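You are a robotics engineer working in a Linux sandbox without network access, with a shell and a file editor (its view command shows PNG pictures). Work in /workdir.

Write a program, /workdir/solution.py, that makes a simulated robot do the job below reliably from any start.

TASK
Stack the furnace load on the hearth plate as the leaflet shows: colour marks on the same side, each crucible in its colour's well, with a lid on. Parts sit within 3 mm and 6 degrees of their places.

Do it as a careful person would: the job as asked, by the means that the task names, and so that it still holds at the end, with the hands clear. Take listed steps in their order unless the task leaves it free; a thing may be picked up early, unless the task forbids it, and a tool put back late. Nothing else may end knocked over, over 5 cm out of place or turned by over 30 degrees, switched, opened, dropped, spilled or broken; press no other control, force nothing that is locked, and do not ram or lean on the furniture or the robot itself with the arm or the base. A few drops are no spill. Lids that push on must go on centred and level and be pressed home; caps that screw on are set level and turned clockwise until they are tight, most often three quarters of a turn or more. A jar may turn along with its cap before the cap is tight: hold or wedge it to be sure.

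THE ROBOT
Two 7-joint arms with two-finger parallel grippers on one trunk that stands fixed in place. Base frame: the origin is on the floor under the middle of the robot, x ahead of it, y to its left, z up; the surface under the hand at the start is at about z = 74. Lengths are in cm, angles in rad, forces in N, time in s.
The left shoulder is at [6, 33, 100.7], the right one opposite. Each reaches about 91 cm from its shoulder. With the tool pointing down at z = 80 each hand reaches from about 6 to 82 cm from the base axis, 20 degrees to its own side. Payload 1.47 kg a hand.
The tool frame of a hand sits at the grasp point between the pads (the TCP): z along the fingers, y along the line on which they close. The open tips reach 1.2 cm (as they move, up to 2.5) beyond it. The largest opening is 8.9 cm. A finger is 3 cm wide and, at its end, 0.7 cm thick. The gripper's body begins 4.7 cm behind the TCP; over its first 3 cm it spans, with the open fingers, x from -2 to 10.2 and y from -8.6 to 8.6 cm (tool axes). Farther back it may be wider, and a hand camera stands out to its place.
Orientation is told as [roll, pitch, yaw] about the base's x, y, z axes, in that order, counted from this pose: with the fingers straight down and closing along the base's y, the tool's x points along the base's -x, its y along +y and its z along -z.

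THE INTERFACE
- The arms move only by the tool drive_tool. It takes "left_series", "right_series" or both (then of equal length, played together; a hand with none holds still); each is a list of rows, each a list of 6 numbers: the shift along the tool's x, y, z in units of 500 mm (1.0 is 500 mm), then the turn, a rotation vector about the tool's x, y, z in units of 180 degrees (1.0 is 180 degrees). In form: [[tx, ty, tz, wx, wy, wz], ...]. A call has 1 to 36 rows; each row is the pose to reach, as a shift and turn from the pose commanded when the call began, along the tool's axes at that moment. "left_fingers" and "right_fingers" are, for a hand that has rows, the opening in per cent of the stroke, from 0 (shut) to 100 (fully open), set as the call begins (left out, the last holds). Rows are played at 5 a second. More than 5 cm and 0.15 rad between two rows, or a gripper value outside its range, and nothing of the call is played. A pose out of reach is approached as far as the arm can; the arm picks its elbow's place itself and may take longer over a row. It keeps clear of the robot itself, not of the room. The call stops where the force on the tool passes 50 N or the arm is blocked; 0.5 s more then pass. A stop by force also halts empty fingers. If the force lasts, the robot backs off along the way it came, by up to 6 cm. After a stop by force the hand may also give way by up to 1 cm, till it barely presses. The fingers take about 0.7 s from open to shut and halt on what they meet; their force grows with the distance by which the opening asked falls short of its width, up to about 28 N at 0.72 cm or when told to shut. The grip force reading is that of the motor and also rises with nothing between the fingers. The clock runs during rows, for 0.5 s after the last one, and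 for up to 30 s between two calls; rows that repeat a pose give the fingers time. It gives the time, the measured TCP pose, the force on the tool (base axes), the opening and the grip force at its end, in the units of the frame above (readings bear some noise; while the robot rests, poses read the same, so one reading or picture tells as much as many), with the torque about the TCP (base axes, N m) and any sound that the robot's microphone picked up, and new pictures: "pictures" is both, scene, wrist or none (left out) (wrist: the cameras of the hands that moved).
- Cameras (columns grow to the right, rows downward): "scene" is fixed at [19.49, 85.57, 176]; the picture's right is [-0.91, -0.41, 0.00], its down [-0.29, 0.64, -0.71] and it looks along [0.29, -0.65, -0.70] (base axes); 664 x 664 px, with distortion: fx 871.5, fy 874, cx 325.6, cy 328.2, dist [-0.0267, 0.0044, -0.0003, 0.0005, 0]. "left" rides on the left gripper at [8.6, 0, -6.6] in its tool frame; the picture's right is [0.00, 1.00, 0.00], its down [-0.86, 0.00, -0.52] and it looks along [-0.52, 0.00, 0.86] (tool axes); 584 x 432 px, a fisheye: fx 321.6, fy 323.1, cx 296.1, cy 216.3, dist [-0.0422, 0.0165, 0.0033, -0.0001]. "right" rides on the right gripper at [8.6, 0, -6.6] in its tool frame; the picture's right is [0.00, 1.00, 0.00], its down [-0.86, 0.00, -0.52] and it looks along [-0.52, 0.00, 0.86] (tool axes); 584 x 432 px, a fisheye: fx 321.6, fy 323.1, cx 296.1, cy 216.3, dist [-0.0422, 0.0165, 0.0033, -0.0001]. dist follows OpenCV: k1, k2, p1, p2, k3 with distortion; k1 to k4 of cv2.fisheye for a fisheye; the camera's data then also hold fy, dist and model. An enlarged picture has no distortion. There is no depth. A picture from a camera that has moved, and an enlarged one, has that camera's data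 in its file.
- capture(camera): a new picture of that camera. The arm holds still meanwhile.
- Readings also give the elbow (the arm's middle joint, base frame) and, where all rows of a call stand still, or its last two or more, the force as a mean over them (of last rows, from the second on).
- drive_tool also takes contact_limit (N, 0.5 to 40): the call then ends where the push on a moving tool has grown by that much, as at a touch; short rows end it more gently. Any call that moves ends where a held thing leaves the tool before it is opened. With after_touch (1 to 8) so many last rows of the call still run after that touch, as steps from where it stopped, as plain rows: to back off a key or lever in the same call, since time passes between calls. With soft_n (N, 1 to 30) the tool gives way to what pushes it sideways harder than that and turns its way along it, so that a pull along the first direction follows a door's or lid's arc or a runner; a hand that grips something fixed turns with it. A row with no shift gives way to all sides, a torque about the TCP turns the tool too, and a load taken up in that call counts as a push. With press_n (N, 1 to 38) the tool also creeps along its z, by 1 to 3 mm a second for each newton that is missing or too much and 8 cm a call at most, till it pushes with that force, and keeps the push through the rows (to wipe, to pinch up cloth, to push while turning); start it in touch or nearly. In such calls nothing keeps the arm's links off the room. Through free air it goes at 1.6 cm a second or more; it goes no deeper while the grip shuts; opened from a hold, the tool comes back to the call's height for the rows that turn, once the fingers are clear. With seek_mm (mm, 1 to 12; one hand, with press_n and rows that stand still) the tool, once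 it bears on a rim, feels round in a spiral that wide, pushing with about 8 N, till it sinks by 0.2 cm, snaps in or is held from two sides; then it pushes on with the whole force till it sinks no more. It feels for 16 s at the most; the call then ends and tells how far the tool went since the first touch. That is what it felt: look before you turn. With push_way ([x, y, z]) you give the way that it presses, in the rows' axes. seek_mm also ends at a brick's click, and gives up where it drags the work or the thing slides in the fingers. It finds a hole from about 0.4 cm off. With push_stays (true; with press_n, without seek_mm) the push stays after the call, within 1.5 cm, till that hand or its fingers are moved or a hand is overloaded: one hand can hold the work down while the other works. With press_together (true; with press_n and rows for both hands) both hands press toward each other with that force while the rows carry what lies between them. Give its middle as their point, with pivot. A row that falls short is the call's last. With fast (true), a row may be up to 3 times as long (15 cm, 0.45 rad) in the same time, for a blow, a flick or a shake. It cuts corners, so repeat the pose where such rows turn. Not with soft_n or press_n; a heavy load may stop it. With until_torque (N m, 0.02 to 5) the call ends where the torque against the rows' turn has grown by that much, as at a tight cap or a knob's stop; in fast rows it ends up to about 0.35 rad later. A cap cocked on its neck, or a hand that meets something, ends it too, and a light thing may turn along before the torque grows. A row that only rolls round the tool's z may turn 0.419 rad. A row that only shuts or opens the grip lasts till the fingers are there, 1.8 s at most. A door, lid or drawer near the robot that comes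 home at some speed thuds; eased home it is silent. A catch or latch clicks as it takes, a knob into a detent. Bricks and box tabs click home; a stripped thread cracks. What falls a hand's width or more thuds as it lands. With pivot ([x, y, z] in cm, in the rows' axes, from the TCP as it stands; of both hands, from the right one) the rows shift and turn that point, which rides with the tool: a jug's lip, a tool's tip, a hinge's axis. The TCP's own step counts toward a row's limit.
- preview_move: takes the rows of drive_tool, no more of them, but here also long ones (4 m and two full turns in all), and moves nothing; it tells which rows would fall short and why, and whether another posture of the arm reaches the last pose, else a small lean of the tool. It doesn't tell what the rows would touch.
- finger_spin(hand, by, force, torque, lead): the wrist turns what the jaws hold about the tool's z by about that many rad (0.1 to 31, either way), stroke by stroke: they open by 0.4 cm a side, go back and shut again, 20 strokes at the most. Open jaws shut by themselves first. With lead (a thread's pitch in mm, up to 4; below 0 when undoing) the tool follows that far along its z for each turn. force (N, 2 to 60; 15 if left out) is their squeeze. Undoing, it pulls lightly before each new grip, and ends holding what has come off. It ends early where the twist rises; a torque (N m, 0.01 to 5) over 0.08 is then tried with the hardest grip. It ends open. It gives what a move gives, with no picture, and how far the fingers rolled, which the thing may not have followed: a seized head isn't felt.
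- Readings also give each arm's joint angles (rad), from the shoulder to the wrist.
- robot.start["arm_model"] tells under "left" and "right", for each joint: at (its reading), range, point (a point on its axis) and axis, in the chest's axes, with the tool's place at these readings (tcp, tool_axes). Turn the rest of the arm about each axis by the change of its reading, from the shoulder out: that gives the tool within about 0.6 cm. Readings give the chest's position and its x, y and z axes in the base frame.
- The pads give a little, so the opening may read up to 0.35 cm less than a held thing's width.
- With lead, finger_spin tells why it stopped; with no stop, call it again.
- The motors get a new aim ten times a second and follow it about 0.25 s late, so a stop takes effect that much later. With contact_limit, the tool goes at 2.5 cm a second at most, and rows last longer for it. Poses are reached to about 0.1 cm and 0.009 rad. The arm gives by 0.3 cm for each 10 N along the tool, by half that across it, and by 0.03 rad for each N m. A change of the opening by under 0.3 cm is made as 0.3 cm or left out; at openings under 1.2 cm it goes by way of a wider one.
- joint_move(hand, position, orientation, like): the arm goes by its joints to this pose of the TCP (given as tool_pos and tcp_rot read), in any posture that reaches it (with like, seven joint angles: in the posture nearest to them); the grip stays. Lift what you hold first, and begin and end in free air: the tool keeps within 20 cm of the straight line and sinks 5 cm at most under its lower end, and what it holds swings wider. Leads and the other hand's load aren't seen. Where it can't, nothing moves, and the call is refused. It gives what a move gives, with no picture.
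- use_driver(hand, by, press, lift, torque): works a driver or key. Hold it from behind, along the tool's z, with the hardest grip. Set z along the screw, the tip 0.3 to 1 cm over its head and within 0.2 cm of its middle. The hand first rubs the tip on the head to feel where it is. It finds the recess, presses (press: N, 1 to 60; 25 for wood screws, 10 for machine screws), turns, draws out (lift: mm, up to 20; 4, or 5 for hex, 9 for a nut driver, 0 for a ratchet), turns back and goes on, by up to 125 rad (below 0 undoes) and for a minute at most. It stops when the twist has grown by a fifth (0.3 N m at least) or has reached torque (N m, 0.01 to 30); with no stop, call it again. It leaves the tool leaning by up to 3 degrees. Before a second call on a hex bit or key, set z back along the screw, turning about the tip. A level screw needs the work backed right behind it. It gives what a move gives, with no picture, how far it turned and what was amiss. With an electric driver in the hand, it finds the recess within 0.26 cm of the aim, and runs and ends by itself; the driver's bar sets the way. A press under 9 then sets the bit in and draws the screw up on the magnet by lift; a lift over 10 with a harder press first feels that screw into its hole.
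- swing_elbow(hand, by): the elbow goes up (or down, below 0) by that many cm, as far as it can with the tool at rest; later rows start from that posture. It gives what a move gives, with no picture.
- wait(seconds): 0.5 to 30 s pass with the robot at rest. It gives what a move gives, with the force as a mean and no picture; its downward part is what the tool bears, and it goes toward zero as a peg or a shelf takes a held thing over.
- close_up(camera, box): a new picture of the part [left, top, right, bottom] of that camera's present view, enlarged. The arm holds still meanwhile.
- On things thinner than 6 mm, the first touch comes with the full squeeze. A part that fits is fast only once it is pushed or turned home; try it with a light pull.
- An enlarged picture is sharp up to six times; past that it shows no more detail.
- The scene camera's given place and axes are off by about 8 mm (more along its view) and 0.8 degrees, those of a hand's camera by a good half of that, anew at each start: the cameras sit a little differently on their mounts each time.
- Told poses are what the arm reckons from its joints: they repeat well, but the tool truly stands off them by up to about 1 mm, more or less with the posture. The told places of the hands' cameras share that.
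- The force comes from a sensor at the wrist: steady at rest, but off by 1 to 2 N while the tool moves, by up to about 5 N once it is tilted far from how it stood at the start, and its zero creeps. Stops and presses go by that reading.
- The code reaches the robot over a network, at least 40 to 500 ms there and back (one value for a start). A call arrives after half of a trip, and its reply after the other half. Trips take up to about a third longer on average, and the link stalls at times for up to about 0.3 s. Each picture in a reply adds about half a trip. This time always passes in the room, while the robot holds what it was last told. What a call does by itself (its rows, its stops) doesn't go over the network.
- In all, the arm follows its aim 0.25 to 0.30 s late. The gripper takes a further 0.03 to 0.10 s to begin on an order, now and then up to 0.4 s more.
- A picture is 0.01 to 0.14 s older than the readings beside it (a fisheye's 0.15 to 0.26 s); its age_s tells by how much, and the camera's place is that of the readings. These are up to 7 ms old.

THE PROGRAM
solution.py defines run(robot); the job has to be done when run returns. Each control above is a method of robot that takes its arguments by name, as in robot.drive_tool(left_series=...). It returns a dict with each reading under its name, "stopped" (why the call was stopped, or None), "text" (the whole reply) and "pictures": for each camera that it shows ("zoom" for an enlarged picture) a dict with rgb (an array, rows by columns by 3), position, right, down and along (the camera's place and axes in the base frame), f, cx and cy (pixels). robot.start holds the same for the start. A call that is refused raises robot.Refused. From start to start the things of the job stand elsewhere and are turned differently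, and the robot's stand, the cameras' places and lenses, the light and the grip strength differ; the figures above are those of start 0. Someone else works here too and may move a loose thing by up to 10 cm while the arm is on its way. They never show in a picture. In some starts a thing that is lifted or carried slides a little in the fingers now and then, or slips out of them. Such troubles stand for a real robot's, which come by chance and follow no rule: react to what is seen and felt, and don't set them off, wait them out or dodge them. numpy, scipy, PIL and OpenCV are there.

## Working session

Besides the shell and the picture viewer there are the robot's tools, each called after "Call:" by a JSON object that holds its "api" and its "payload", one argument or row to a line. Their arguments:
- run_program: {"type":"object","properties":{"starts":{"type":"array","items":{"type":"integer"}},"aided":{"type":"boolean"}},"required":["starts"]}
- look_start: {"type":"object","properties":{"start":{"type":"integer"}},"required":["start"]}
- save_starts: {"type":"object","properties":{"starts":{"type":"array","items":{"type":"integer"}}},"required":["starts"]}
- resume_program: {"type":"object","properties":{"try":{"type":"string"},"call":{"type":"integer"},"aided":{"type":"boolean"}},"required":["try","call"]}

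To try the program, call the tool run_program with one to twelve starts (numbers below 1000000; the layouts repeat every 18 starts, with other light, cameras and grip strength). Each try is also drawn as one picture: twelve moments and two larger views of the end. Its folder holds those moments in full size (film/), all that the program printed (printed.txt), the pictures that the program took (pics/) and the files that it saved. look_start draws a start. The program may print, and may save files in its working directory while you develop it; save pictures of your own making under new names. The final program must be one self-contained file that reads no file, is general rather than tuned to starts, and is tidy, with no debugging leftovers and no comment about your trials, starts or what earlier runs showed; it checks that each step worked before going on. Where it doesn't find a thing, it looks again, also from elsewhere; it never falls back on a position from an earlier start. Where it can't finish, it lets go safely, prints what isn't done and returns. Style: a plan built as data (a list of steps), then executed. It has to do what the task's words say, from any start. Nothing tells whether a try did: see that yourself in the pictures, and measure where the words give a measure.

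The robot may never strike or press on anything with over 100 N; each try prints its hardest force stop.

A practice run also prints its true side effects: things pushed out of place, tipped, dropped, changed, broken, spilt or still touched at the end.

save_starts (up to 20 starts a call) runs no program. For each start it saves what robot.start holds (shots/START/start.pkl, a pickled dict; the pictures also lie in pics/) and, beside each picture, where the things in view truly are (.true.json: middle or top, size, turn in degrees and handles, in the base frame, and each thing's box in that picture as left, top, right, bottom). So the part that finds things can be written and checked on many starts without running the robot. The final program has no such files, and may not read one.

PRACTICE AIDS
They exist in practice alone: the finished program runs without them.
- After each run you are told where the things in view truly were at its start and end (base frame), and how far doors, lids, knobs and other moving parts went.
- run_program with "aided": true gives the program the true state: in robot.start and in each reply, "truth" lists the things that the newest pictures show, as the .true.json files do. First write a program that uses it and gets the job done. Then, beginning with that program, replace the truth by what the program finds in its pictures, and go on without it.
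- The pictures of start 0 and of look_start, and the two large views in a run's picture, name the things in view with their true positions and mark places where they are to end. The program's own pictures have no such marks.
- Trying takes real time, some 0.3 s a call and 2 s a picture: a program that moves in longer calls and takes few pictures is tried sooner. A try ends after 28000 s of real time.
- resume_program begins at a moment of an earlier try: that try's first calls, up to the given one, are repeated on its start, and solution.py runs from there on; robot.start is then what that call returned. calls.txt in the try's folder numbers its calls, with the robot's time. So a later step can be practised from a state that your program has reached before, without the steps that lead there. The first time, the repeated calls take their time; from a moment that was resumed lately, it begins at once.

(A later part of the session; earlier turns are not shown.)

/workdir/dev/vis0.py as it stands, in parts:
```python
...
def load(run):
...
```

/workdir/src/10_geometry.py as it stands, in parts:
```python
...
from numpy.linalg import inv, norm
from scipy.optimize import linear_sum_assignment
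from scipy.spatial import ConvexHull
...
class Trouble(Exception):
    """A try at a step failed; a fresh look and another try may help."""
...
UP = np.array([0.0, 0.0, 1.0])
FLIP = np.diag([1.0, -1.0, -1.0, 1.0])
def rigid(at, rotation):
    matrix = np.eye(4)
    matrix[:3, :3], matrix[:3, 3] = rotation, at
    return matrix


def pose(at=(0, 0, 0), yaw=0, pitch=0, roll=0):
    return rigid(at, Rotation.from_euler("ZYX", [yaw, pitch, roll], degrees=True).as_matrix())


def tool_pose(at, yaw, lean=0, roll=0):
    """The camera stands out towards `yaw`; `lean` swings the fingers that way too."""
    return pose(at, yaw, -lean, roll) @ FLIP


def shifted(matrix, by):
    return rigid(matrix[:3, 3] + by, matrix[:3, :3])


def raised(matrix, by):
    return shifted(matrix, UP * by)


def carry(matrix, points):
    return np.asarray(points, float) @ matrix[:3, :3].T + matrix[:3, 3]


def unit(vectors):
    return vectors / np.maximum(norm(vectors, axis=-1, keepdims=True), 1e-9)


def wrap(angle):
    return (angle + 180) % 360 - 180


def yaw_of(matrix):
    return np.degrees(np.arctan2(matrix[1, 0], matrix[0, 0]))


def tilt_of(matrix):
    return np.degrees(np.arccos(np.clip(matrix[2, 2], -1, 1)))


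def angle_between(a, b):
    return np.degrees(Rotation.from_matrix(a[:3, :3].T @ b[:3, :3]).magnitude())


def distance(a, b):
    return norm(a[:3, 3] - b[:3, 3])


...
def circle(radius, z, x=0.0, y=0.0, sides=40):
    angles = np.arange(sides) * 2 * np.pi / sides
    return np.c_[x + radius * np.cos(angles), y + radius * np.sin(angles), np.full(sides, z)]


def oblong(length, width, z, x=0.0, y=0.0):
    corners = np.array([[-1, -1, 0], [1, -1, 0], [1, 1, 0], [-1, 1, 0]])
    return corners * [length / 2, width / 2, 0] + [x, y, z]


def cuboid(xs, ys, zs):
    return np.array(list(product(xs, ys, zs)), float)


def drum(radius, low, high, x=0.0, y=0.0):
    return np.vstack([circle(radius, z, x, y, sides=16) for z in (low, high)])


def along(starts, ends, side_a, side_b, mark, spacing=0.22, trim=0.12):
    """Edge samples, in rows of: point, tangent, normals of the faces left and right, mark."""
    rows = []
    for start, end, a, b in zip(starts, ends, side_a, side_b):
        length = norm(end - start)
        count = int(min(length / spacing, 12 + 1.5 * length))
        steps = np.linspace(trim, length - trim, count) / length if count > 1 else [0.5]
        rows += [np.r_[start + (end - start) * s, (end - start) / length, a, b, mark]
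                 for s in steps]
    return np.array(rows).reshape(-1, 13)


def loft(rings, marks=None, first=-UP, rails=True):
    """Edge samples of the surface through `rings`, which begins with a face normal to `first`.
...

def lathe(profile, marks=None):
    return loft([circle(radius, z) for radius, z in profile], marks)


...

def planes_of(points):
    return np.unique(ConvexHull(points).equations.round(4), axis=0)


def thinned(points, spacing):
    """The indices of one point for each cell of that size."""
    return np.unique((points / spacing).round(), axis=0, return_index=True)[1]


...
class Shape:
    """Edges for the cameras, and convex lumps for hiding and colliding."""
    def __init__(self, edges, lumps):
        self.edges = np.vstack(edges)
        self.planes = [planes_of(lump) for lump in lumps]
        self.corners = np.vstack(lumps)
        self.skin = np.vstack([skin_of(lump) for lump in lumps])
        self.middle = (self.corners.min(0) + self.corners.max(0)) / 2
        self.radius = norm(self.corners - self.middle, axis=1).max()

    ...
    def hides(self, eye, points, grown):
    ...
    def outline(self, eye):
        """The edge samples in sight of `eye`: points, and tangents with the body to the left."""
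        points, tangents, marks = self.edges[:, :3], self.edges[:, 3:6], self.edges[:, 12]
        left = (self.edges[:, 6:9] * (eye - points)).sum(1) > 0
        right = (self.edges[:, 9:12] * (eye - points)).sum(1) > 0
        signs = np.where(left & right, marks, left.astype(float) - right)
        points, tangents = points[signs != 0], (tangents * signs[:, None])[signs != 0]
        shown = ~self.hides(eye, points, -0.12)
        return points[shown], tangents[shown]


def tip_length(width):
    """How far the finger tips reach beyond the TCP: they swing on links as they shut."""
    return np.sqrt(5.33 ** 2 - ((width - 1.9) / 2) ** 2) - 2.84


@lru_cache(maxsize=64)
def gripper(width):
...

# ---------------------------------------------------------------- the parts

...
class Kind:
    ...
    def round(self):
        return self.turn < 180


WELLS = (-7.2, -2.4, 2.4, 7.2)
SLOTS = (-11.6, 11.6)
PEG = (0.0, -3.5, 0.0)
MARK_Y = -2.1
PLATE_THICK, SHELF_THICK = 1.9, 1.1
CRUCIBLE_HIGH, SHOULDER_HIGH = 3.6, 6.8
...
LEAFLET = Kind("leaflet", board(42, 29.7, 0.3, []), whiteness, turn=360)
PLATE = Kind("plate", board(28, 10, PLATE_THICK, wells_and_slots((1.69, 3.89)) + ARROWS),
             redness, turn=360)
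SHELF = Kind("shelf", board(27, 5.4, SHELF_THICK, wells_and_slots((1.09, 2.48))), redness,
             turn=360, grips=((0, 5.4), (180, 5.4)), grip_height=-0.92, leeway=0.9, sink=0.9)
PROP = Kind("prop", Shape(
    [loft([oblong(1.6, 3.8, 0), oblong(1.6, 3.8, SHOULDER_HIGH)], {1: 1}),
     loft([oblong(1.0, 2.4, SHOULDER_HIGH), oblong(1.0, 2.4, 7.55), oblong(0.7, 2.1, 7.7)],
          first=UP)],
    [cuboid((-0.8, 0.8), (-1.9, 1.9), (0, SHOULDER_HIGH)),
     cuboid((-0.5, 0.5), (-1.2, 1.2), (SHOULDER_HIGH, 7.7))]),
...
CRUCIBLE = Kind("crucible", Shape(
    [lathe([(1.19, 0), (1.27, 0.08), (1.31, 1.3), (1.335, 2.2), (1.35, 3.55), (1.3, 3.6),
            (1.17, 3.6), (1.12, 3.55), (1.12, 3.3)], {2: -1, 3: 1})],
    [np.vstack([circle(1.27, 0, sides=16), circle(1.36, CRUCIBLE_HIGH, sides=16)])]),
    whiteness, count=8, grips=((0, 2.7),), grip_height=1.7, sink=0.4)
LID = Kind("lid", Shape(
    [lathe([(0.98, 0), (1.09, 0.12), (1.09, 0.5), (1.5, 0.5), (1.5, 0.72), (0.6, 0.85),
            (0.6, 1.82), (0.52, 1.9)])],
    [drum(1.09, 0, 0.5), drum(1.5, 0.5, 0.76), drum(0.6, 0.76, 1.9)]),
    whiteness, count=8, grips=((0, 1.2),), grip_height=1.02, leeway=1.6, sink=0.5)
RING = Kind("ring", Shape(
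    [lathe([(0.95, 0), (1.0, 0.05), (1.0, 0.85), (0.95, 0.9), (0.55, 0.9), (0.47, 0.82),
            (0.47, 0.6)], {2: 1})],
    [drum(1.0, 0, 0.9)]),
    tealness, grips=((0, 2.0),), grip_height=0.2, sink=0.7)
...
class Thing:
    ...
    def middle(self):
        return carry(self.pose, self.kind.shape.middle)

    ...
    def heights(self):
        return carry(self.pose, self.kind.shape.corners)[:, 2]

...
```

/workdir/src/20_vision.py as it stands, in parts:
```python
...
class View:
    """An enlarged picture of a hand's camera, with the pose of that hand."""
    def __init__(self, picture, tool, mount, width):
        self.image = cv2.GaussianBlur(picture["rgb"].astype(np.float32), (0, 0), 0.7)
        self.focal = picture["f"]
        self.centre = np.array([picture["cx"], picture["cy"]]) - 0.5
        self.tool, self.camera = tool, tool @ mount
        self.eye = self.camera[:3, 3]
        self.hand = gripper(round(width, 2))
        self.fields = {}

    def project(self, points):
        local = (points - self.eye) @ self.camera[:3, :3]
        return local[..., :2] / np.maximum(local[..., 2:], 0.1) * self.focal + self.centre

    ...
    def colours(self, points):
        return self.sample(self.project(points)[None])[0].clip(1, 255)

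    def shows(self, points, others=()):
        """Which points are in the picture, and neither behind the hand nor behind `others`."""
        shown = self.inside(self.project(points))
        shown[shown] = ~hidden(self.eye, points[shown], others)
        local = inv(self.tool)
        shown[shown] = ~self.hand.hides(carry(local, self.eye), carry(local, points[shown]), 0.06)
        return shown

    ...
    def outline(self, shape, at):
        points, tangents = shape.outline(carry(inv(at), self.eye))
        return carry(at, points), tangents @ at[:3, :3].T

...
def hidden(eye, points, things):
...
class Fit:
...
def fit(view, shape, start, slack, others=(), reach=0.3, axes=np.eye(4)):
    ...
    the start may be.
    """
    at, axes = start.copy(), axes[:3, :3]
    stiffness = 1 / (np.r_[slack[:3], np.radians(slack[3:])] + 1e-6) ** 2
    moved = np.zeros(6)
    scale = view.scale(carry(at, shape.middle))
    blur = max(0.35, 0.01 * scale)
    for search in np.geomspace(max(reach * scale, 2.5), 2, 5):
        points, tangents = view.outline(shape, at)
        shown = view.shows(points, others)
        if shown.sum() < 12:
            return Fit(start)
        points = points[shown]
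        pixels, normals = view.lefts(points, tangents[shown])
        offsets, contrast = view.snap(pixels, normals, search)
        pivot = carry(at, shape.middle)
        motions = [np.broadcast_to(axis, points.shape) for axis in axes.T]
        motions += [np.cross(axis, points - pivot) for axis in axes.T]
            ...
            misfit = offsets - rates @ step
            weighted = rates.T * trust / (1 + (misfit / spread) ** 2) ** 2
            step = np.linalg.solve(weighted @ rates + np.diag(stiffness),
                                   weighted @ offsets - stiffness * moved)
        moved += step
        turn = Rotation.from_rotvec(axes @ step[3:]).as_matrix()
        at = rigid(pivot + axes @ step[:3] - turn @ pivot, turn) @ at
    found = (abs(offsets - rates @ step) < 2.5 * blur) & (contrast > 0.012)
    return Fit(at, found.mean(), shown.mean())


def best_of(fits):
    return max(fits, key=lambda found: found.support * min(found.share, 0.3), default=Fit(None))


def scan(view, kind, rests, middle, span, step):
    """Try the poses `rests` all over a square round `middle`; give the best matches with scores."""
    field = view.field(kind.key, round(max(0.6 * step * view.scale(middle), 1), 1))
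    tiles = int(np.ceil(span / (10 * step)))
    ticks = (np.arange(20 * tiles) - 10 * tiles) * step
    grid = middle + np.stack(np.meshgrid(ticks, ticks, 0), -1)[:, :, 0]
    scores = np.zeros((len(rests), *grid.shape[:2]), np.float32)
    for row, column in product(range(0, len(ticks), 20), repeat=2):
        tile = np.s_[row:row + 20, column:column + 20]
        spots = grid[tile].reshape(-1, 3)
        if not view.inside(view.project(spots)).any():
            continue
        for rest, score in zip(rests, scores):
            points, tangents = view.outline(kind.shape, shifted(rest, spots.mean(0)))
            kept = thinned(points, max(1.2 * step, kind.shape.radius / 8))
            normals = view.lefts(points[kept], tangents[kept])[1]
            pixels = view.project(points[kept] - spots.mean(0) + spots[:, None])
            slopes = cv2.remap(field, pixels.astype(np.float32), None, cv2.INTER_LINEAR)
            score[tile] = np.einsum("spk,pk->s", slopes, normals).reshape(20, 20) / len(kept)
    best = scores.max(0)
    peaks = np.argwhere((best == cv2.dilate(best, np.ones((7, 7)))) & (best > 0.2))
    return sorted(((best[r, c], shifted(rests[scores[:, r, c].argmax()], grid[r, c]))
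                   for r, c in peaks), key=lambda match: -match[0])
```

```bash
cd /workdir; python - <<'E'
p='src/10_geometry.py';s=open(p).read()
s=s.replace("from scipy.optimize import linear_sum_assignment","from scipy.optimize import least_squares, linear_sum_assignment")
s=s.replace('''    """Edge samples, in rows of: point, tangent, normals of the faces left and right, mark."""''','''    """Edge samples, in rows of: point, tangent, normals of the two faces, mark, clearness."""''')
s=s.replace("a, b, mark]\n","a, b, mark, 1]\n").replace("reshape(-1, 13)","reshape(-1, 14)")
s=s.replace('''def planes_of(points):''','''def faint(edges):
    """Edges that help where they show, but may well not show."""
    return np.c_[edges[:, :13], np.zeros(len(edges))]


def planes_of(points):''')
s=s.replace('''def lathe(profile, marks=None):
    return loft([circle(radius, z) for radius, z in profile], marks)''','''def lathe(profile, marks=None, first=-UP):
    return loft([circle(radius, z) for radius, z in profile], marks, first)''')
s=s.replace('''        """The edge samples in sight of `eye`: points, and tangents with the body to the left."""''','''        """The edge samples that `eye` sees: points, tangents with the body left, clearness."""''')
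s=s.replace('''        points, tangents = points[signs != 0], (tangents * signs[:, None])[signs != 0]
        shown = ~self.hides(eye, points, -0.12)
        return points[shown], tangents[shown]''','''        shown = signs != 0
        shown[shown] = ~self.hides(eye, points[shown], -0.12)
        return points[shown], (tangents * signs[:, None])[shown], self.edges[shown, 13] > 0''')
s=s.replace('''        self.edges = np.vstack(edges)''','''        self.edges = np.vstack(edges) if edges else None''')
i=s.index('@lru_cache');j=s.index('# ---------------------------------------------------------------- the parts')
s=s[:i]+'''@lru_cache(maxsize=None)
def gripper(width):
    """The hand in its tool frame: body, plug, camera, wrist and the two fingers."""
    tip, half = tip_length(width), width / 2
    lumps = [cuboid((-2.7, 2.7), (-5.1, 5.1), (-15, -4.4)),
             cuboid((-5, -2.7), (-1.8, 1.8), (-11.5, -7.3)),
             cuboid((6.5, 10.3), (-1.4, 1.4), (-9.5, -5.2)), drum(4.7, -28, -15)]
    finger = [np.vstack([cuboid((-across, across), (0, 0.7), (-back,))
                         for across, back in ((1.2, 0), (1.49, 0.12), (1.6, 0.4), (1.6, 4))]),
              cuboid((-0.8, 0.8), (0.7, 1.4), (-4, -0.85)),
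              cuboid((-1.5, 1.5), (0.2, 1.7), (-6.5, -4)),
              np.vstack([cuboid((-1, 1), (1.7,), (-7, -4.2)), cuboid((-1, 1), (4.5,), (-9, -6))])]
    return Shape([], lumps + [(lump + [0, half, tip]) * [1, side, 1]
                              for lump in finger for side in (-1, 1)])


'''+s[j:]
s=s.replace("PLATE_THICK, SHELF_THICK = 1.9, 1.1","PLATE_THICK, SHELF_THICK = 2.0, 1.1")
s=s.replace('''     loft([oblong(1.0, 2.4, SHOULDER_HIGH), oblong(1.0, 2.4, 7.55), oblong(0.7, 2.1, 7.7)],
          first=UP)],''','''     faint(loft([oblong(1.0, 2.4, SHOULDER_HIGH), oblong(1.0, 2.4, 7.55), oblong(0.7, 2.1, 7.7)],
                first=UP))],''')
s=s.replace('''    [lathe([(0.98, 0), (1.09, 0.12), (1.09, 0.5), (1.5, 0.5), (1.5, 0.72), (0.6, 0.85),
            (0.6, 1.82), (0.52, 1.9)])],''','''    [lathe([(0.98, 0), (1.09, 0.12), (1.09, 0.5), (1.5, 0.5), (1.5, 0.72), (0.6, 0.85)]),
     faint(lathe([(0.6, 0.85), (0.6, 1.82), (0.52, 1.9)], first=UP))],''')
open(p,'w').write(s)

p='src/20_vision.py';s=open(p).read()
s=s.replace('''        self.tool, self.camera = tool, tool @ mount
        self.eye = self.camera[:3, 3]
        self.hand = gripper(round(width, 2))
        self.fields = {}
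''','''        self.tool, self.hand = tool, gripper(round(width, 1))
        self.fields = {}
        self.use(mount)

    def use(self, mount):
        self.camera = self.tool @ mount
        self.eye = self.camera[:3, 3]
''')
s=s.replace("carry(local, points[shown]), 0.06)","carry(local, points[shown]), 0.12)")
s=s.replace('''        points, tangents = shape.outline(carry(inv(at), self.eye))
        return carry(at, points), tangents @ at[:3, :3].T''','''        points, tangents, clear = shape.outline(carry(inv(at), self.eye))
        return carry(at, points), tangents @ at[:3, :3].T, clear''')
s=s.replace("        points, tangents = view.outline(shape, at)\n","        points, tangents, clear = view.outline(shape, at)\n")
s=s.replace('''    return Fit(at, found.mean(), shown.mean())''','''    counted = clear[shown] | found
    return Fit(at, found.sum() / max(counted.sum(), 1), shown.mean())''')
s=s.replace('''            points, tangents = view.outline(kind.shape, shifted(rest, spots.mean(0)))
            kept = thinned(points, max(1.2 * step, kind.shape.radius / 8))''','''            points, tangents, clear = view.outline(kind.shape, shifted(rest, spots.mean(0)))
            kept = np.flatnonzero(clear)[thinned(points[clear], max(step, kind.shape.radius / 9))]''')
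s=s.replace("(best > 0.2))","(best > 0.3))")
s+='''

TINTS = {"red": (0.71, 0.15, 0.08), "green": (0.17, 0.51, 0.22), "yellow": (1.05, 0.87, 0.1),
         "blue": (0.11, 0.28, 0.85), "black": (0.09, 0.08, 0.08), "pink": (1.0, 0.6, 0.82),
         "purple": (0.55, 0.2, 0.7), "orange": (1.05, 0.45, 0.06), None: (1.0, 1.0, 1.0)}


def tint_of(view, at, others):
    """The colour of a crucible against its white body: of its band or, from above, its powder."""
    eye = carry(inv(at), view.eye)
    angles = np.arctan2(eye[1], eye[0]) + np.linspace(-0.9, 0.9, 9)
    facing = np.c_[np.cos(angles), np.sin(angles), 0 * angles]
    below, band, above = (carry(at, facing * 1.3 + UP * z) for z in (0.8, 1.75, 2.7))
    shown = view.shows(band, others) & view.shows(above, others)
    if shown.sum() >= 3 and norm(view.project(band) - view.project(above), axis=1).min() > 3.5:
        white = np.maximum(view.colours(above), view.colours(below) * view.shows(below, others)[:, None])
        return np.median((view.colours(band) / white)[shown], axis=0)
    powder = carry(at, circle(0.3, 2.7, sides=8))
    if norm(unit(eye)[:2]) > 0.55 or not view.shows(powder, others).all():
        return None
    rim = view.colours(carry(at, circle(1.25, CRUCIBLE_HIGH)))
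    return np.median(view.colours(powder), axis=0) / np.percentile(rim, 80, axis=0)


def colour_of(view, at, others):
    tint = tint_of(view, at, others)
    if tint is None:
        return None
    return min(TINTS, key=lambda name: min(norm(tint - light * np.array(TINTS[name]))
                                           for light in (0.85, 1, 1.15)))


def hue_of(view, at, points, others):
    """Logs of red and of blue over green at these points of a thing, with the brightness."""
    points = carry(at, points)
    shown = view.shows(points, others)
    if shown.sum() < 3:
        return None
    red, green, blue = np.log(view.colours(points[shown])).T
    return np.c_[red - green, blue - green, green]


def painted(view, kind, at, others):
    """Whether the colours at this pose are those of the kind."""
    if kind is LID:
        hue = hue_of(view, at, np.vstack([circle(1.1, 0.8, sides=12), [0, 0, 1.9]]), others)
        return (hue is not None and (abs(np.median(hue[:, :2], axis=0) - [0.07, -0.13]) < 0.24).all()
                and (np.ptp(hue, axis=0) < [0.2, 0.25, 0.9]).all())
    if kind is RING:
        hue = hue_of(view, at, circle(0.75, 0.9, sides=12), others)
        return hue is not None and (np.median(hue[:, :2], axis=0) * [-1, 1] > [0.5, -0.35]).all()
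    return True
'''
open(p,'w').write(s)
E
cat > src/30_hand.py <<'E'


# ---------------------------------------------------------------- the hands

MOUNT = rigid((8.63, 0, -6.62), np.array([[0, 1, 0], [-0.8559, 0, -0.5172], [-0.5172, 0, 0.8559]]).T)
WIDE, MEDIUM, NEAR = [72, 30, 520, 362], [120, 30, 472, 370], [166, 130, 426, 390]
FULL_OPENING = 8.9
WRIST_BACK, WRIST_OFFSET, ARM_LENGTH = 24.7, 7.6, 64.87


def angles_of(tool):
    return Rotation.from_matrix((tool @ FLIP)[:3, :3]).as_euler("ZYX", degrees=True)


def aimed(target, yaw, lean, away):
    """The pose of the tool from which its camera looks at `target`."""
    camera = tool_pose((0, 0, 0), yaw, lean) @ MOUNT
    return tool_pose(target - camera[:3, 3] - away * camera[:3, 2], yaw, lean)


class Hand:
    def __init__(self, robot, name, side):
        self.robot, self.name, self.side = robot, name, side
        model = robot.start["arm_model"][name]
        self.shoulder = np.add(robot.start["chest position"], model["point"][0])
        self.wrist_sense = -np.sign(np.dot(model["axis"][6], model["tool_axes"][2]))
        self.mount = MOUNT
        self.load = None    # the thing between the fingers
        self.grip = None    # its pose in the tool frame
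        self.read(robot.start)

    def read(self, reply):
        turn = Rotation.from_euler("xyz", reply[f"{self.name}_tcp_rot"]).as_matrix()
        self.tool = rigid(reply[f"{self.name}_tool_pos"], turn * [-1, 1, -1])
        self.width = reply[f"{self.name}_gripper_width"]
        self.wrist = self.wrist_sense * np.degrees(reply[f"{self.name}_joint angles"][6])
        if self.load:
            self.load.pose = self.tool @ self.grip

    def stretch(self, tool):
        """From the shoulder to the wrist."""
        return tool[:3, 3] - WRIST_BACK * tool[:3, 2] - self.shoulder

    def spare(self, tool):
        """How much reach the arm has left at this pose."""
        stretch = self.stretch(tool)
        along_tool = stretch @ tool[:3, 2]
        across = norm(stretch - along_tool * tool[:3, 2])
        return ARM_LENGTH - np.hypot(along_tool, across - WRIST_OFFSET)

    def bearing(self, tool):
        x, y, _ = tool[:3, 3] - self.shoulder
        return np.degrees(np.arctan2(y, x))

    def twist(self, tool):
        """About how far the last joint is from its middle at this pose."""
        return wrap(angles_of(tool)[0] - self.bearing(tool))

    def route(self, stops, stride):
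        """Poses through the stops that keep the last joint and the reach within their limits."""
        poses, start = [], self.tool
        twist = self.wrist + wrap(self.twist(start) - self.wrist)
        for end in stops:
            angles, shift = angles_of(start), end[:3, 3] - start[:3, 3]
            turn = angles_of(end) - angles
            turn[0] = self.bearing(end) + self.twist(end) - self.bearing(start) - twist
            count = int(max(norm(shift) / stride, abs(turn).sum() / 7.5)) + 1
            spare = min(self.spare(start), self.spare(end), 1)
            for share in np.arange(1, count + 1) / count:
                tool = pose(start[:3, 3] + share * shift, *(angles + share * turn)) @ FLIP
                lack = max(spare - self.spare(tool), 0)
                poses.append(shifted(tool, -lack * unit(self.stretch(tool) * [1, 1, 0])))
            poses.append(end)
            start, twist = end, self.twist(end)
        return poses

    def drive(self, poses, opening=None, **options):
        """Play the poses in one call; tell why it was stopped, if it was."""
        steps = [inv(self.tool) @ tool for tool in poses]
        options[f"{self.name}_series"] = [
            [*step[:3, 3] / 50, *Rotation.from_matrix(step[:3, :3]).as_rotvec() / np.pi]
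            for step in steps]
        if opening is not None:
            options[f"{self.name}_fingers"] = min(100 * opening / FULL_OPENING, 100)
        reply = self.robot.drive_tool(**options)
        self.read(reply)
        return reply["stopped"]

    def move(self, *stops, opening=None):
        """Go through free air."""
        poses = self.route(stops, 3.0 if self.load else 4.0)
        for part in np.array_split(poses, len(poses) // 22 + 1):
            if stopped := self.drive(part, opening):
                raise Trouble(f"the {self.name} arm was stopped: {stopped}")
        if distance(self.tool, stops[-1]) > 1.5 or angle_between(self.tool, stops[-1]) > 4:
            raise Trouble(f"the {self.name} arm fell short")

    def feel(self, goal, limit, stride=0.5):
        """Go slowly, and stop at a touch. Tell whether there was one."""
        stride = max(stride, distance(self.tool, goal) / 30)
        return bool(self.drive(self.route([goal], stride), contact_limit=limit))

    def settle(self, goal, within):
        for _ in range(4):
            if distance(self.tool, goal) < within and angle_between(self.tool, goal) < 0.25:
                break
            self.move(goal)

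    def set_fingers(self, opening):
        self.drive([self.tool] * 3, opening)

    def look(self, box):
        picture = self.robot.close_up(camera=self.name, box=box)["pictures"]["zoom"]
        return View(picture, self.tool, self.mount, self.width)

    def calibrate(self, views, plate):
        """Find how the camera sits on the hand, from pictures of the plate taken all round it."""
        def unpack(values):
            turn = Rotation.from_rotvec(values[3:6], degrees=True).as_matrix()
            return MOUNT @ rigid(values[:3], turn), pose(values[6:9], values[9])

        def misfit(values):
            mount, at = unpack(values)
            seen = [carry(inv(view.tool @ mount) @ at, points) - carry(local, points)
                    for view, local, points in sightings]
            return np.r_[np.concatenate(seen).ravel(), 0.02 * values[:6]]

        values = np.r_[np.zeros(6), plate.pose[:3, 3], yaw_of(plate.pose)]
        for reach in (1.2, 0.5):
            sightings = []
            for view in views:
                view.use(self.mount)
                found = fit(view, PLATE.shape, plate.pose, (1, 1, 1, 2, 2, 3), reach=reach)
                if found.support > 0.6:
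                    points = view.outline(PLATE.shape, found.pose)[0]
                    points = carry(inv(found.pose), points[view.shows(points)])
                    sightings.append((view, inv(view.camera) @ found.pose,
                                      points[np.linspace(0, len(points) - 1, 8, dtype=int)]))
            if len(sightings) < len(views) - 1:
                raise Trouble("the plate was not seen from all sides")
            result = least_squares(misfit, values, loss="soft_l1", f_scale=0.05)
            values = result.x
            self.mount, plate.pose = unpack(values)
        if result.fun.std() > 0.15:
            raise Trouble("the pictures of the plate do not agree")
E
cat > src/40_bench.py <<'E'


# ---------------------------------------------------------------- what stands where

KINDS = (PLATE, SHELF, LEAFLET, PROP, CRUCIBLE, LID, RING)
LEAFLET_SLOPE, TRAY_FLOOR = 60, 0.4
LEVEL, TIPPY = (1, 1, 0.25, 0.01, 0.01, 8), (1, 1, 0.25, 10, 10, 0.01)


def upright(at):
    return pose(at[:3, 3], yaw_of(at))


class Bench:
    """The things as they were last seen."""

    def __init__(self):
        self.table = 74.0
        self.loose = []
        self.built = {}

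    def things(self, *but):
        return [thing for thing in [*self.built.values(), *self.loose] if thing not in but]

    def known(self, kind):
        return [thing for thing in self.things() if thing.kind is kind]

    def rests(self, kind):
        """The poses in which a thing may stand, over the origin of the table."""
        if kind is LEAFLET:
            return [pose((0, 0, 0.2), yaw, 0, LEAFLET_SLOPE) @ pose((0, 14.85, 0))
                    for yaw in range(-110, -65, 5)]
        height = -kind.shape.corners[:, 2].min() + (0 if kind is PLATE else TRAY_FLOOR * 0.7)
        yaws = [0] if kind.round else range(0, 180, 15 if kind is PROP else 5)
        return [pose((0, 0, height), yaw) for yaw in yaws]

    def measure(self, view, kind, start, others, reach=0.45):
        """Fit a thing that stands free; it is taken as level unless it clearly tilts."""
        if kind is LEAFLET:
            return fit(view, kind.shape, start, (2, 2, 0.5, 3, 3, 5), others, reach)
        level = fit(view, kind.shape, upright(start), LEVEL, others, reach)
        if kind.round:
            tipped = best_of(fit(view, kind.shape, at, TIPPY, others, reach)
                             for at in (start, level.pose))
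            if tilt_of(tipped.pose) > 5 and tipped.support > level.support + 0.03:
                return tipped
        return level

    def recognise(self, view, kind, start, others, reach=0.45):
        """The thing near that pose, if the picture bears one out."""
        starts = [start]
        if kind in (PLATE, SHELF):
            starts.append(start @ pose(yaw=180))
        found = best_of(self.measure(view, kind, at, others, reach) for at in starts)
        if (found.support < 0.72 or found.share < (0.55 if kind.shape.radius < 5 else 0.25)
                or not painted(view, kind, found.pose, others)):
            return None
        colour = colour_of(view, found.pose, others) if kind is CRUCIBLE else None
        return Thing(kind, found.pose, colour) if colour or kind is not CRUCIBLE else None

    def discover(self, view, kind, middle, span):
        """Add the things of a kind that the picture shows round `middle` and that are new."""
        step = 0.25 if kind.round else 0.3 if kind is PROP else 0.7
        matches = scan(view, kind, self.rests(kind), np.r_[middle[:2], self.table], span, step)
        for _, start in matches[:4 + 3 * kind.count]:
            others = self.things()
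            core = carry(start, kind.shape.middle[None])
            if any(other.gap(core) < 0.5 for other in others):
                continue
            if thing := self.recognise(view, kind, start, others, 1.5 * step):
                if kind.count == 1 or thing.colour:
                    if any(old.kind is kind and old.colour == thing.colour
                           for old in self.built.values()):
                        continue
                    self.loose = [old for old in self.loose
                                  if (old.kind, old.colour) != (kind, thing.colour)]
                self.loose.append(thing)
                if kind.count == 1:
                    break

    def refresh(self, view, middle, span):
        """Correct, drop and add loose things round `middle`, as the picture shows them."""
        for thing in [thing for thing in self.loose if thing.kind is not LEAFLET]:
            others = self.things(thing)
            share = view.shows(view.outline(thing.kind.shape, thing.pose)[0], others).mean()
            if norm((thing.middle - middle)[:2]) > span or share < (0.4 if thing.kind is SHELF else 0.8):
                continue
            if seen := self.recognise(view, thing.kind, thing.pose, others):
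                thing.pose, thing.colour = seen.pose, seen.colour
            else:
                self.loose.remove(thing)
        for kind in KINDS[1:]:
            if kind.round or len(self.known(kind)) < kind.count:
                self.discover(view, kind, middle, span)

    def top(self, *but):
        return max([self.table + 8.1] + [thing.heights.max() for thing in self.things(*but)
                                         if thing.kind is not LEAFLET])
E
cat > src/50_work.py <<'E'


# ---------------------------------------------------------------- the plan

@dataclass
class Step:
    """Put a part on `base`, at the pose `seat` in the frame of that base."""
    name: str
    kind: Kind
    base: str
    seat: np.ndarray
    colour: str = None


LOWER_TIER = ("red", "green", "yellow", "blue")
UPPER_TIER = ("black", "pink", "purple", "orange")


def tier(base, colours):
    crucibles = [Step(f"{colour} crucible", CRUCIBLE, base, pose((x, 0, -CRUCIBLE.sink)), colour)
                 for colour, x in zip(colours, WELLS)]
    lids = [Step(f"lid of the {step.name}", LID, step.name, pose((0, 0, CRUCIBLE_HIGH - LID.sink)))
            for step in crucibles]
    return crucibles + lids


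def make_plan():
    return [*[Step(f"{which} prop", PROP, "plate", pose((x, 0, -PROP.sink)))
              for which, x in zip(("first", "second"), SLOTS)],
            Step("firing ring", RING, "plate", pose(PEG)),
            *tier("plate", LOWER_TIER),
            Step("shelf", SHELF, "plate", pose((0, 0, SHOULDER_HIGH - PROP.sink + SHELF_THICK))),
            *tier("shelf", UPPER_TIER)]


# ---------------------------------------------------------------- choosing grasps

@dataclass
class Grasp:
    hand: Hand
    thing: Thing
    local: np.ndarray   # the pose of the tool in the frame of the thing
    width: float
    cost: float


def holds(kind):
    """The ways to hold a part, as: pose of the tool in its frame, width, drawback."""
    leans = (0, 10, 20, 30, 40) if kind is SHELF else (0, 10, 20, 30, -10, -20)
    offsets = (0, 1, 2) if kind is SHELF else (0,)
    for (yaw, width), lean, offset in product(kind.grips, leans, offsets):
        if kind in (LID, RING):
            offset = -0.6 * np.sign(lean)
        height = kind.grip_height + 1.35 * abs(np.sin(np.radians(lean)))
        tips = pose(yaw=yaw) @ tool_pose((-offset, 0, height), 0, lean)
        drawback = (lean / 15) ** 2 * (3 if kind in (LID, RING) else 1) + abs(offset) + (lean < 0)
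        yield tips @ pose((0, 0, -tip_length(width))), width, drawback


def awkwardness(hand, tool, opening, target, obstacles):
    """What speaks against a pose of the tool: reach, twist, room and the camera's sight."""
    spare = min(hand.spare(tool), hand.spare(raised(tool, 10)))
    twist = abs(hand.twist(tool))
    if spare < 0.4 or twist > 140:
        return np.inf
    skin = carry(tool, gripper(round(opening, 1)).skin)
    gap = min((thing.gap(skin) for thing in obstacles), default=3)
    blocked = hidden(carry(tool, MOUNT[:3, 3]), target, obstacles).mean()
    return (0.6 * max(2.5 - spare, 0) + (twist / 100) ** 2 + 4 * max(1.3 - gap, 0) ** 2
            + 30 * (gap < 0.15) + 5 * blocked)


def best_turn(hand, kind, at, local, opening, obstacles):
    """The best of the turns that leave a part as it is, for a tool at `local`; with its cost."""
    target = carry(at, kind.shape.corners)
    turns = [pose(yaw=yaw) for yaw in range(0, 360, kind.turn)]
    costs = [awkwardness(hand, at @ turn @ local, opening, target, obstacles) for turn in turns]
    return turns[np.argmin(costs)], min(costs)


# ---------------------------------------------------------------- the work

STATIONS = ((60, 0), (60, 28), (60, -30), (50, 14), (50, -14), (62, 44), (62, -46), (68, 14),
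            (68, -16), (45, 36), (45, -36))
TRIES = 5


class Worker:
    def __init__(self, robot):
        self.hands = [Hand(robot, "left", 1), Hand(robot, "right", -1)]
        self.bench = Bench()
        self.busy = None

    # moving about

    def lifted(self, hand, tool):
        """The pose above `tool` at which the hand and its load pass over everything."""
        low = carry(tool, gripper(round(hand.width, 1)).corners)[:, 2].min()
        if hand.load:
            low = min(low, Thing(hand.load.kind, tool @ hand.grip).heights.min())
        return raised(tool, max(self.bench.top() + 1.6 - low, 0))

    def travel(self, hand, tool, opening=None):
        """Go up, across and to a safe height over `tool`, once the other hand has made room."""
        if self.busy not in (None, hand):
            self.park(self.busy)
        self.busy = hand
        self.rise(hand)
        hand.move(self.lifted(hand, tool), opening=opening)

    def rise(self, hand):
        above = self.lifted(hand, hand.tool)
        if distance(above, hand.tool) > 0.3:
            hand.move(above)

    def park(self, hand):
        self.rise(hand)
        hand.move(tool_pose((40, 46 * hand.side, self.bench.table + 24), 20 * hand.side))
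        self.busy = None

    # looking round

    def overview(self, x, y, hand=None):
        hand = hand or self.hands[y < -5]
        self.travel(hand, aimed((x, y, self.bench.table), 0, 31, 32), FULL_OPENING)
        return hand.look(WIDE)

    def prepare(self):
        """Turn the wrists to the front, find the plate, and calibrate both cameras on it."""
        bench = self.bench
        for hand in self.hands:
            height = max(hand.tool[2, 3], bench.table + 24)
            hand.move(tool_pose((*hand.tool[:2, 3], height), hand.bearing(hand.tool)))
            self.park(hand)
        for hand in self.hands:
            self.persist(self.calibrate, hand)
        self.search(lambda: all(len(bench.known(kind)) >= kind.count for kind in KINDS))

    def calibrate(self, hand):
        bench = self.bench
        for x, y in STATIONS:
            if "plate" in bench.built:
                break
            bench.discover(self.overview(x, y), PLATE, (x, y), 20)
            if bench.known(PLATE):
                bench.built["plate"] = bench.loose.pop()
        else:
            raise Trouble("the plate was not found")
        plate, views = bench.built.pop("plate"), []
        ahead = hand.bearing(plate.pose)
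        for yaw, lean in ((100, 0), (40, 40), (0, -5), (-50, 30), (-100, 0)):
            tool = aimed(plate.middle, ahead + yaw * hand.side, lean, 24)
            tool = shifted(tool, -max(2 - hand.spare(tool), 0) * unit(hand.stretch(tool) * [1, 1, 0]))
            self.travel(hand, tool, FULL_OPENING)
            views.append(hand.look(WIDE))
        hand.calibrate(views, plate)
        bench.built["plate"] = plate
        bench.table = plate.pose[2, 3] - PLATE_THICK

    def search(self, found, near=None):
        """Look at the table from one station after the other, till `found()` holds."""
        stations = list(STATIONS) if near is None else [tuple(near[:2]), *STATIONS]
        for x, y in stations:
            if found():
                break
            x = min(x, 66)
            view = self.overview(x, y)
            self.bench.refresh(view, np.array([x + 4, y, 0]), 24)

    # picking

    def parts_for(self, step):
        return [thing for thing in self.bench.loose
                if thing.kind is step.kind and thing.colour == step.colour]

    def seat(self, step):
        return self.bench.built[step.base].pose @ step.seat

    def choose(self, step):
        """The part, hand and grasp that are least awkward, both to take it and to place it."""
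        kind, bench, grasps = step.kind, self.bench, []
        around_seat = bench.things(bench.built[step.base], *bench.known(SHELF)[:kind is SHELF])
        for hand, (local, width, drawback) in product(self.hands, holds(kind)):
            if drawback > min((grasp.cost for grasp in grasps), default=np.inf):
                continue
            placing = best_turn(hand, kind, self.seat(step), local, width + 0.8, around_seat)[1]
            for thing in self.parts_for(step) if placing < np.inf else ():
                turn, taking = best_turn(hand, kind, thing.pose, local, width + kind.leeway,
                                         bench.things(thing))
                way = distance(thing.pose, self.seat(step))
                grasps.append(Grasp(hand, thing, turn @ local, width,
                                    drawback + placing + taking + way / 15))
        best = min(grasps, key=lambda grasp: grasp.cost, default=None)
        if best is None or best.cost == np.inf:
            raise Trouble("no hand can take it there")
        return best

    def approach(self, step):
        """Bring a hand over a part for the step, and make sure that it still stands there."""
        near = None
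        for _ in range(TRIES):
            self.search(lambda: self.parts_for(step), near)
            if not self.parts_for(step):
                raise Trouble("the part was not found")
            grasp = self.choose(step)
            hand, thing, near = grasp.hand, grasp.thing, grasp.thing.middle
            tool = thing.pose @ grasp.local
            self.travel(hand, tool, grasp.width + thing.kind.leeway)
            before = {id(other): other.pose for other in self.bench.loose}
            self.bench.refresh(hand.look(WIDE if thing.kind is SHELF else MEDIUM), near, 14)
            if thing in self.bench.loose and thing.colour == step.colour and all(
                    id(other) in before and distance(other.pose, before[id(other)]) < 0.7
                    for other in self.bench.loose if norm(other.middle - near) < 9):
                return grasp
        raise Trouble("the part does not stay where it is")

    def pick(self, grasp):
        hand, thing, kind = grasp.hand, grasp.thing, grasp.thing.kind
        hand.settle(self.lifted(hand, thing.pose @ grasp.local), 0.15)
        if hand.feel(thing.pose @ grasp.local, 4):
            raise Trouble("the fingers met something on the way down")
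        found = self.bench.measure(hand.look(WIDE if kind is SHELF else NEAR), kind, thing.pose,
                                   self.bench.things(thing))
        if found.support < 0.6:
            raise Trouble("the part is not between the fingers")
        thing.pose = found.pose
        hand.settle(thing.pose @ grasp.local, 0.15)
        hand.set_fingers(0)
        if abs(hand.width - grasp.width) > 0.45:
            hand.set_fingers(grasp.width + kind.leeway)
            raise Trouble("the fingers did not close on the part")
        self.bench.loose.remove(thing)
        hand.load, hand.grip = thing, inv(hand.tool) @ thing.pose
        hand.grip[1, 3] -= carry(hand.grip, kind.shape.middle)[1]

    # placing

    def sight_load(self, hand, view):
        """Measure how the load lies in the fingers."""
        shape = hand.load.kind.shape
        found = fit(view, shape, hand.load.pose, (0.2, 0.1, 0.1, 0.5, 2, 0.5), axes=hand.tool)
        if found.support < 0.6:
            raise Trouble("the part is not in the fingers")
        hand.load.pose, hand.grip = found.pose, inv(hand.tool) @ found.pose

    def sight_base(self, hand, view, step):
        base = self.bench.built[step.base]
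        others = self.bench.things(base) + [hand.load] * bool(hand.load)
        found = fit(view, base.kind.shape, base.pose, (1, 1, 0.1, 0.1, 0.1, 2), others)
        if found.support < 0.6:
            raise Trouble(f"the {step.base} is not where it was")
        base.pose = found.pose

    def place(self, hand, step):
        kind, bench = step.kind, self.bench
        turn, _ = best_turn(hand, kind, self.seat(step), inv(hand.grip), hand.width + 0.8,
                            bench.things(bench.built[step.base]))

        def goal(height=0.0):
            return raised(self.seat(step) @ turn @ inv(hand.grip), height)

        self.travel(hand, shifted(goal(), [-7 * (kind is SHELF), 0, 0]))
        view = hand.look(WIDE if kind is SHELF else MEDIUM)
        self.sight_load(hand, view)
        self.sight_base(hand, view, step)
        hand.settle(self.lifted(hand, goal()), 0.15)
        if hand.feel(goal(kind.sink + 1.0), 4):
            raise Trouble("the part met something on the way down")
        view = hand.look(WIDE if kind is SHELF else NEAR)
        self.sight_load(hand, view)
        if kind is not SHELF:
            self.sight_base(hand, view, step)
        hand.settle(goal(kind.sink + 0.4), 0.03)
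        hand.feel(goal(-0.3), 4, stride=0.2)
        if hand.tool[2, 3] - goal()[2, 3] > 0.6 * kind.sink:
            down = -hand.tool[2, :3]
            hand.drive([hand.tool] * 3, press_n=8, seek_mm=3, push_way=list(down))
        hand.set_fingers(hand.width + 0.8)
        bench.built[step.name], hand.load = hand.load, None
        hand.move(raised(hand.tool, 5))
        self.check(hand, step)

    def check(self, hand, step):
        thing = self.bench.built[step.name]
        view = hand.look(WIDE if thing.kind is SHELF else NEAR)
        found = fit(view, thing.kind.shape, thing.pose, (1, 1, 0.3, 5, 5, 3), self.bench.things(thing))
        thing.pose = found.pose if tilt_of(found.pose) > 3 else upright(found.pose)

    def do(self, step):
        grasp = self.approach(step)
        self.pick(grasp)
        self.place(grasp.hand, step)

    def persist(self, action, *arguments):
        for left in reversed(range(TRIES)):
            try:
                return action(*arguments)
            except Trouble as trouble:
                print("Trouble:", trouble)
                if not left or any(hand.load for hand in self.hands):
                    raise


def run(robot):
    worker, plan = Worker(robot), make_plan()
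    try:
        worker.prepare()
        for step in plan:
            worker.persist(worker.do, step)
        worker.park(worker.busy)
    except (Trouble, robot.Refused) as trouble:
        undone = [step.name for step in plan if step.name not in worker.bench.built]
        print(f"Stopped, as {trouble}. Not done: {', '.join(undone)}.")
E
cat > dev/hook.py <<'E'


# ======== development hook
import pickle as _pk, time as _tm, traceback as _tb, sys as _sys
np.set_printoptions(precision=2, suppress=True, linewidth=200)
_L = dict(views=[], fits=[], calls=[]); _F = None; _T = [0]
def _p(*a):
    print(f'{_T[0]:6.1f}', *a, file=_F, flush=True)
def _ps(T):
    e = Rotation.from_matrix(T[:3, :3]).as_euler('ZYX', degrees=True)
    return f'[{T[0,3]:.2f} {T[1,3]:.2f} {T[2,3]:.2f}|{e[0]:.1f} {e[1]:.1f} {e[2]:.1f}]'
_view_init = View.__init__
def _vi(self, picture, tool, mount, width):
    _view_init(self, picture, tool, mount, width); self.n = len(_L['views'])
    _L['views'].append(dict(f=picture['f'], cx=picture['cx'], cy=picture['cy'], tool=tool, mount=mount, width=width, who=_sys._getframe(2).f_code.co_name))
View.__init__ = _vi
_fit = fit
def fit(view, shape, start, slack, others=(), reach=0.3, axes=np.eye(4), **k):
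    f = _fit(view, shape, start, slack, others, reach, axes, **k)
    name = next((k.name for k in KINDS if k.shape is shape), '?')
    fr = _sys._getframe(1); who = []
    while fr and len(who) < 5:
        if not fr.f_code.co_name.startswith(('<', 'best_of', '_')): who.append(fr.f_code.co_name)
        fr = fr.f_back
    _L['fits'].append(dict(view=view.n, kind=name, start=start, slack=slack, reach=reach, axes=axes, pose=f.pose, support=f.support, share=f.share, who=who, others=[(o.kind.name, o.pose) for o in others]))
    if 'recognise' not in who and who[0] != 'calibrate':
        _p(f'    v{view.n} {who[0]} {name}', _ps(f.pose), 'd', f.pose[:3, 3] - start[:3, 3], 'tool', (inv(view.tool) @ f.pose)[:3, 3], f's{f.support:.2f} sh{f.share:.2f}')
    return f
class _Robot:
    def __init__(s, r): s.r = r; s.start = r.start; s.Refused = r.Refused
    def __getattr__(s, n):
        def call(**k):
            r = getattr(s.r, n)(**k); _T[0] = r.get('time', _T[0]) or _T[0]
            _L['calls'].append((n, k, {a: b for a, b in r.items() if a != 'pictures'}))
            if n == 'drive_tool':
                h = 'left' if 'left_series' in k else 'right'
                if r['stopped'] or 'press_n' in k or 'contact_limit' in k or 'reach' in r['text'] or h + '_fingers' in k and len(k[h + '_series']) == 3:
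                    _p(f"  c{len(_L['calls'])} {h}", {a: b for a, b in k.items() if 'series' not in a and a != 'push_way'}, r[h + '_tool_pos'], 'w', r[h + '_gripper_width'], 'F', r[h + '_contact_force'], r['stopped'] or '', ' '.join(l for l in r['text'].split('\n') if not l.startswith(('time', 'left_', 'right_', 'chest')))[:300])
            return r
        return call
def _wrap(cls, name, before=None, after=None):
    old = getattr(cls, name)
    def _w(self, *a, **k):
        if before: before(self, *a, **k)
        try: r = old(self, *a, **k)
        except Trouble as t:
            _p('!!', name, t); raise
        if after: after(self, r, *a, **k)
        return r
    setattr(cls, name, _w)
_wrap(Worker, 'do', lambda s, step, *a: _p('== STEP', step.name))
_wrap(Worker, 'choose', None, lambda s, g, *a: _p('  grasp', g.hand.name, _ps(g.thing.pose), 'tool', angles_of(g.thing.pose @ g.local).round(), 'w', g.width, 'cost', round(g.cost, 1)))
_wrap(Hand, 'calibrate', None, lambda s, r, v, p: _p('mount', s.name, _ps(inv(MOUNT) @ s.mount), 'plate', _ps(p.pose)))
_wrap(Worker, 'search', None, lambda s, r, *a, **k: None)
_wrap(Worker, 'prepare', None, lambda s, r: [_p('  ', t.kind.name, t.colour, _ps(t.pose)) for t in s.bench.things()])
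_ref = Bench.refresh
def _refresh(s, view, *a, **k):
    old = list(s.loose); _ref(s, view, *a, **k)
    f = lambda L: [f'{t.colour or t.kind.name}({t.pose[0,3]:.1f},{t.pose[1,3]:.1f},t{tilt_of(t.pose):.0f})' for t in L]
    gone, new = [t for t in old if t not in s.loose], [t for t in s.loose if t not in old]
    if gone or new: _p(f'  v{view.n} refresh gone', *f(gone), 'new', *f(new))
Bench.refresh = _refresh
_run = run
def run(robot):
    global _F
    _F = open('out.txt', 'w'); t = _tm.process_time()
    try: _run(_Robot(robot))
    except Exception: _p(_tb.format_exc()); print(_tb.format_exc()[-600:])
    _p('cpu', _tm.process_time() - t)
    _pk.dump(_L, open('log.pkl', 'wb'))
E
cat > build.sh <<'E'
#!/bin/bash
cd /workdir; cat src/[0-9]*.py > solution.py
[ "$1" = final ] || cat dev/hook.py $1 >> solution.py
python -c "import solution"
E
chmod +x build.sh; ./build.sh; ls runs/008_start0/pics | head -5
```

```text
000_left.json
000_left.png
000_right.json
000_right.png
000_scene.json
```

Call:
{"api": "run_program", "payload": {
  "starts": [0,2],
  "aided": true
}}

```text
start 0: the program ran to its end; ended at 571 s after 305 calls; force stops 0; side effects: fl lid5 is still touched; picture: runs/009_start0/film.png
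truly, at the start (base frame, cm): hearth plate middle [55.9, -3.4, 75.5], turned -93.0 degrees; kiln shelf middle [71.3, -2.2, 75.1], turned -91.0 degrees; kiln prop middle [70.8, 30.7, 78.4], turned -90.0 degrees; kiln prop middle [69.9, -37.8, 78.4], turned -93.0 degrees; firing ring middle [65.0, 36.9, 75.0], turned -90.0 degrees; red powder crucible middle [70.4, 17.6, 76.4], turned -87.0 degrees; crucible lid middle [53.2, 27.9, 75.1], turned 105.0 degrees; green powder crucible middle [58.8, 30.7, 76.4], turned -90.0 degrees; crucible lid middle [65.0, 17.9, 75.5], turned -90.0 degrees; yellow powder crucible middle [64.1, -37.6, 76.4], turned -93.0 degrees; crucible lid middle [53.8, 14.2, 75.3], turned -89.0 degrees; blue powder crucible middle [58.5, -24.5, 76.4], turned -93.0 degrees; crucible lid middle [72.1, 24.3, 75.5], turned 126.0 degrees; black powder crucible middle [65.8, 25.3, 76.4], turned 25.0 degrees; crucible lid middle [57.9, -37.3, 75.5], turned -93.0 degrees; pink powder crucible middle [59.3, 18.3, 76.4], turned 156.0 degrees
truly, at the end (base frame, cm): hearth plate middle [55.9, -3.4, 75.5], turned -93.0 degrees; kiln shelf middle [71.3, -2.2, 75.1], turned -91.0 degrees; kiln prop middle [56.7, 8.2, 79.2], turned -93.0 degrees; kiln prop middle [55.3, -14.9, 79.2], turned -94.0 degrees; firing ring middle [52.4, -3.1, 76.6], turned -122.0 degrees; red powder crucible middle [56.4, 3.8, 77.5], turned -151.0 degrees; crucible lid middle [53.2, 27.9, 75.1], turned 105.0 degrees; green powder crucible middle [56.1, -1.0, 77.5], turned 141.0 degrees; crucible lid middle [56.0, -0.9, 79.6], turned -95.0 degrees; yellow powder crucible middle [55.8, -5.8, 77.5], turned -156.0 degrees; crucible lid middle [56.5, 3.9, 80.1], turned -109.0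 degrees; blue powder crucible middle [55.6, -10.5, 77.5], turned -35.0 degrees; crucible lid middle [72.1, 24.3, 75.5], turned 126.0 degrees; black powder crucible middle [65.8, 25.3, 76.4], turned 25.0 degrees; crucible lid middle [57.9, -37.3, 75.5], turned -93.0 degrees; pink powder crucible middle [59.3, 18.3, 76.4], turned 156.0 degrees
Trouble: the part is not between the fingers
Trouble: the yellow crucible is not where it was
Stopped, as the yellow crucible is not where it was. Not done: lid of the yellow crucible, lid of the blue crucible, shelf, black crucible, pink crucible, purple crucible, orange crucible, lid of the black crucible, lid of the pink crucible, lid of the purple crucible, lid of the orange crucible.

start 2: the program ran to its end; ended at 533 s after 253 calls; force stops 0; side effects: fl lid3 is still touched; picture: runs/009_start2/film.png
truly, at the start (base frame, cm): hearth plate middle [59.3, 3.8, 75.5], turned -88.0 degrees; kiln shelf middle [71.5, 2.0, 75.1], turned -90.0 degrees; kiln prop middle [63.4, 35.0, 78.4], turned -126.0 degrees; kiln prop middle [70.8, -31.3, 78.4], turned -85.0 degrees; firing ring middle [65.0, 41.9, 75.0], turned -90.0 degrees; red powder crucible middle [69.6, 35.1, 76.4], turned -4.0 degrees; crucible lid middle [53.8, 34.9, 75.3], turned -108.0 degrees; green powder crucible middle [53.4, 26.4, 76.0], turned 123.0 degrees; crucible lid middle [65.0, 22.9, 75.5], turned -90.0 degrees; yellow powder crucible middle [65.1, -31.8, 76.4], turned -85.0 degrees; crucible lid middle [68.1, 27.4, 75.5], turned -88.0 degrees; blue powder crucible middle [57.8, -19.6, 76.4], turned -85.0 degrees; crucible lid middle [71.2, 22.9, 75.5], turned -90.0 degrees; black powder crucible middle [58.8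, 22.9, 76.4], turned -90.0 degrees; crucible lid middle [58.9, -32.4, 75.5], turned -85.0 degrees; pink powder crucible middle [59.3, 29.3, 76.4], turned 149.0 degrees
truly, at the end (base frame, cm): hearth plate middle [59.3, 3.8, 75.5], turned -88.0 degrees; kiln shelf middle [71.5, 2.0, 75.1], turned -90.0 degrees; kiln prop middle [58.9, 15.3, 79.2], turned -88.0 degrees; kiln prop middle [59.7, -7.8, 79.2], turned -88.0 degrees; firing ring middle [55.8, 3.7, 76.6], turned -134.0 degrees; red powder crucible middle [59.1, 10.9, 77.5], turned -79.0 degrees; crucible lid middle [53.8, 34.9, 75.3], turned -108.0 degrees; green powder crucible middle [59.3, 6.1, 77.5], turned 79.0 degrees; crucible lid middle [59.2, 10.9, 80.1], turned -75.0 degrees; yellow powder crucible middle [59.4, 1.3, 77.5], turned -25.0 degrees; crucible lid middle [68.1, 27.4, 75.5], turned -88.0 degrees; blue powder crucible middle [59.6, -3.4, 77.5], turned 21.0 degrees; crucible lid middle [59.7, 5.9, 81.7], turned -86.0 degrees; black powder crucible middle [58.8, 22.9, 76.4], turned -90.0 degrees; crucible lid middle [58.9, -32.4, 75.5], turned -85.0 degrees; pink powder crucible middle [59.3, 29.3, 76.4], turned 149.0 degrees
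Trouble: the green crucible is not where it was
Stopped, as the green crucible is not where it was. Not done: lid of the green crucible, lid of the yellow crucible, lid of the blue crucible, shelf, black crucible, pink crucible, purple crucible, orange crucible, lid of the black crucible, lid of the pink crucible, lid of the purple crucible, lid of the orange crucible.
```

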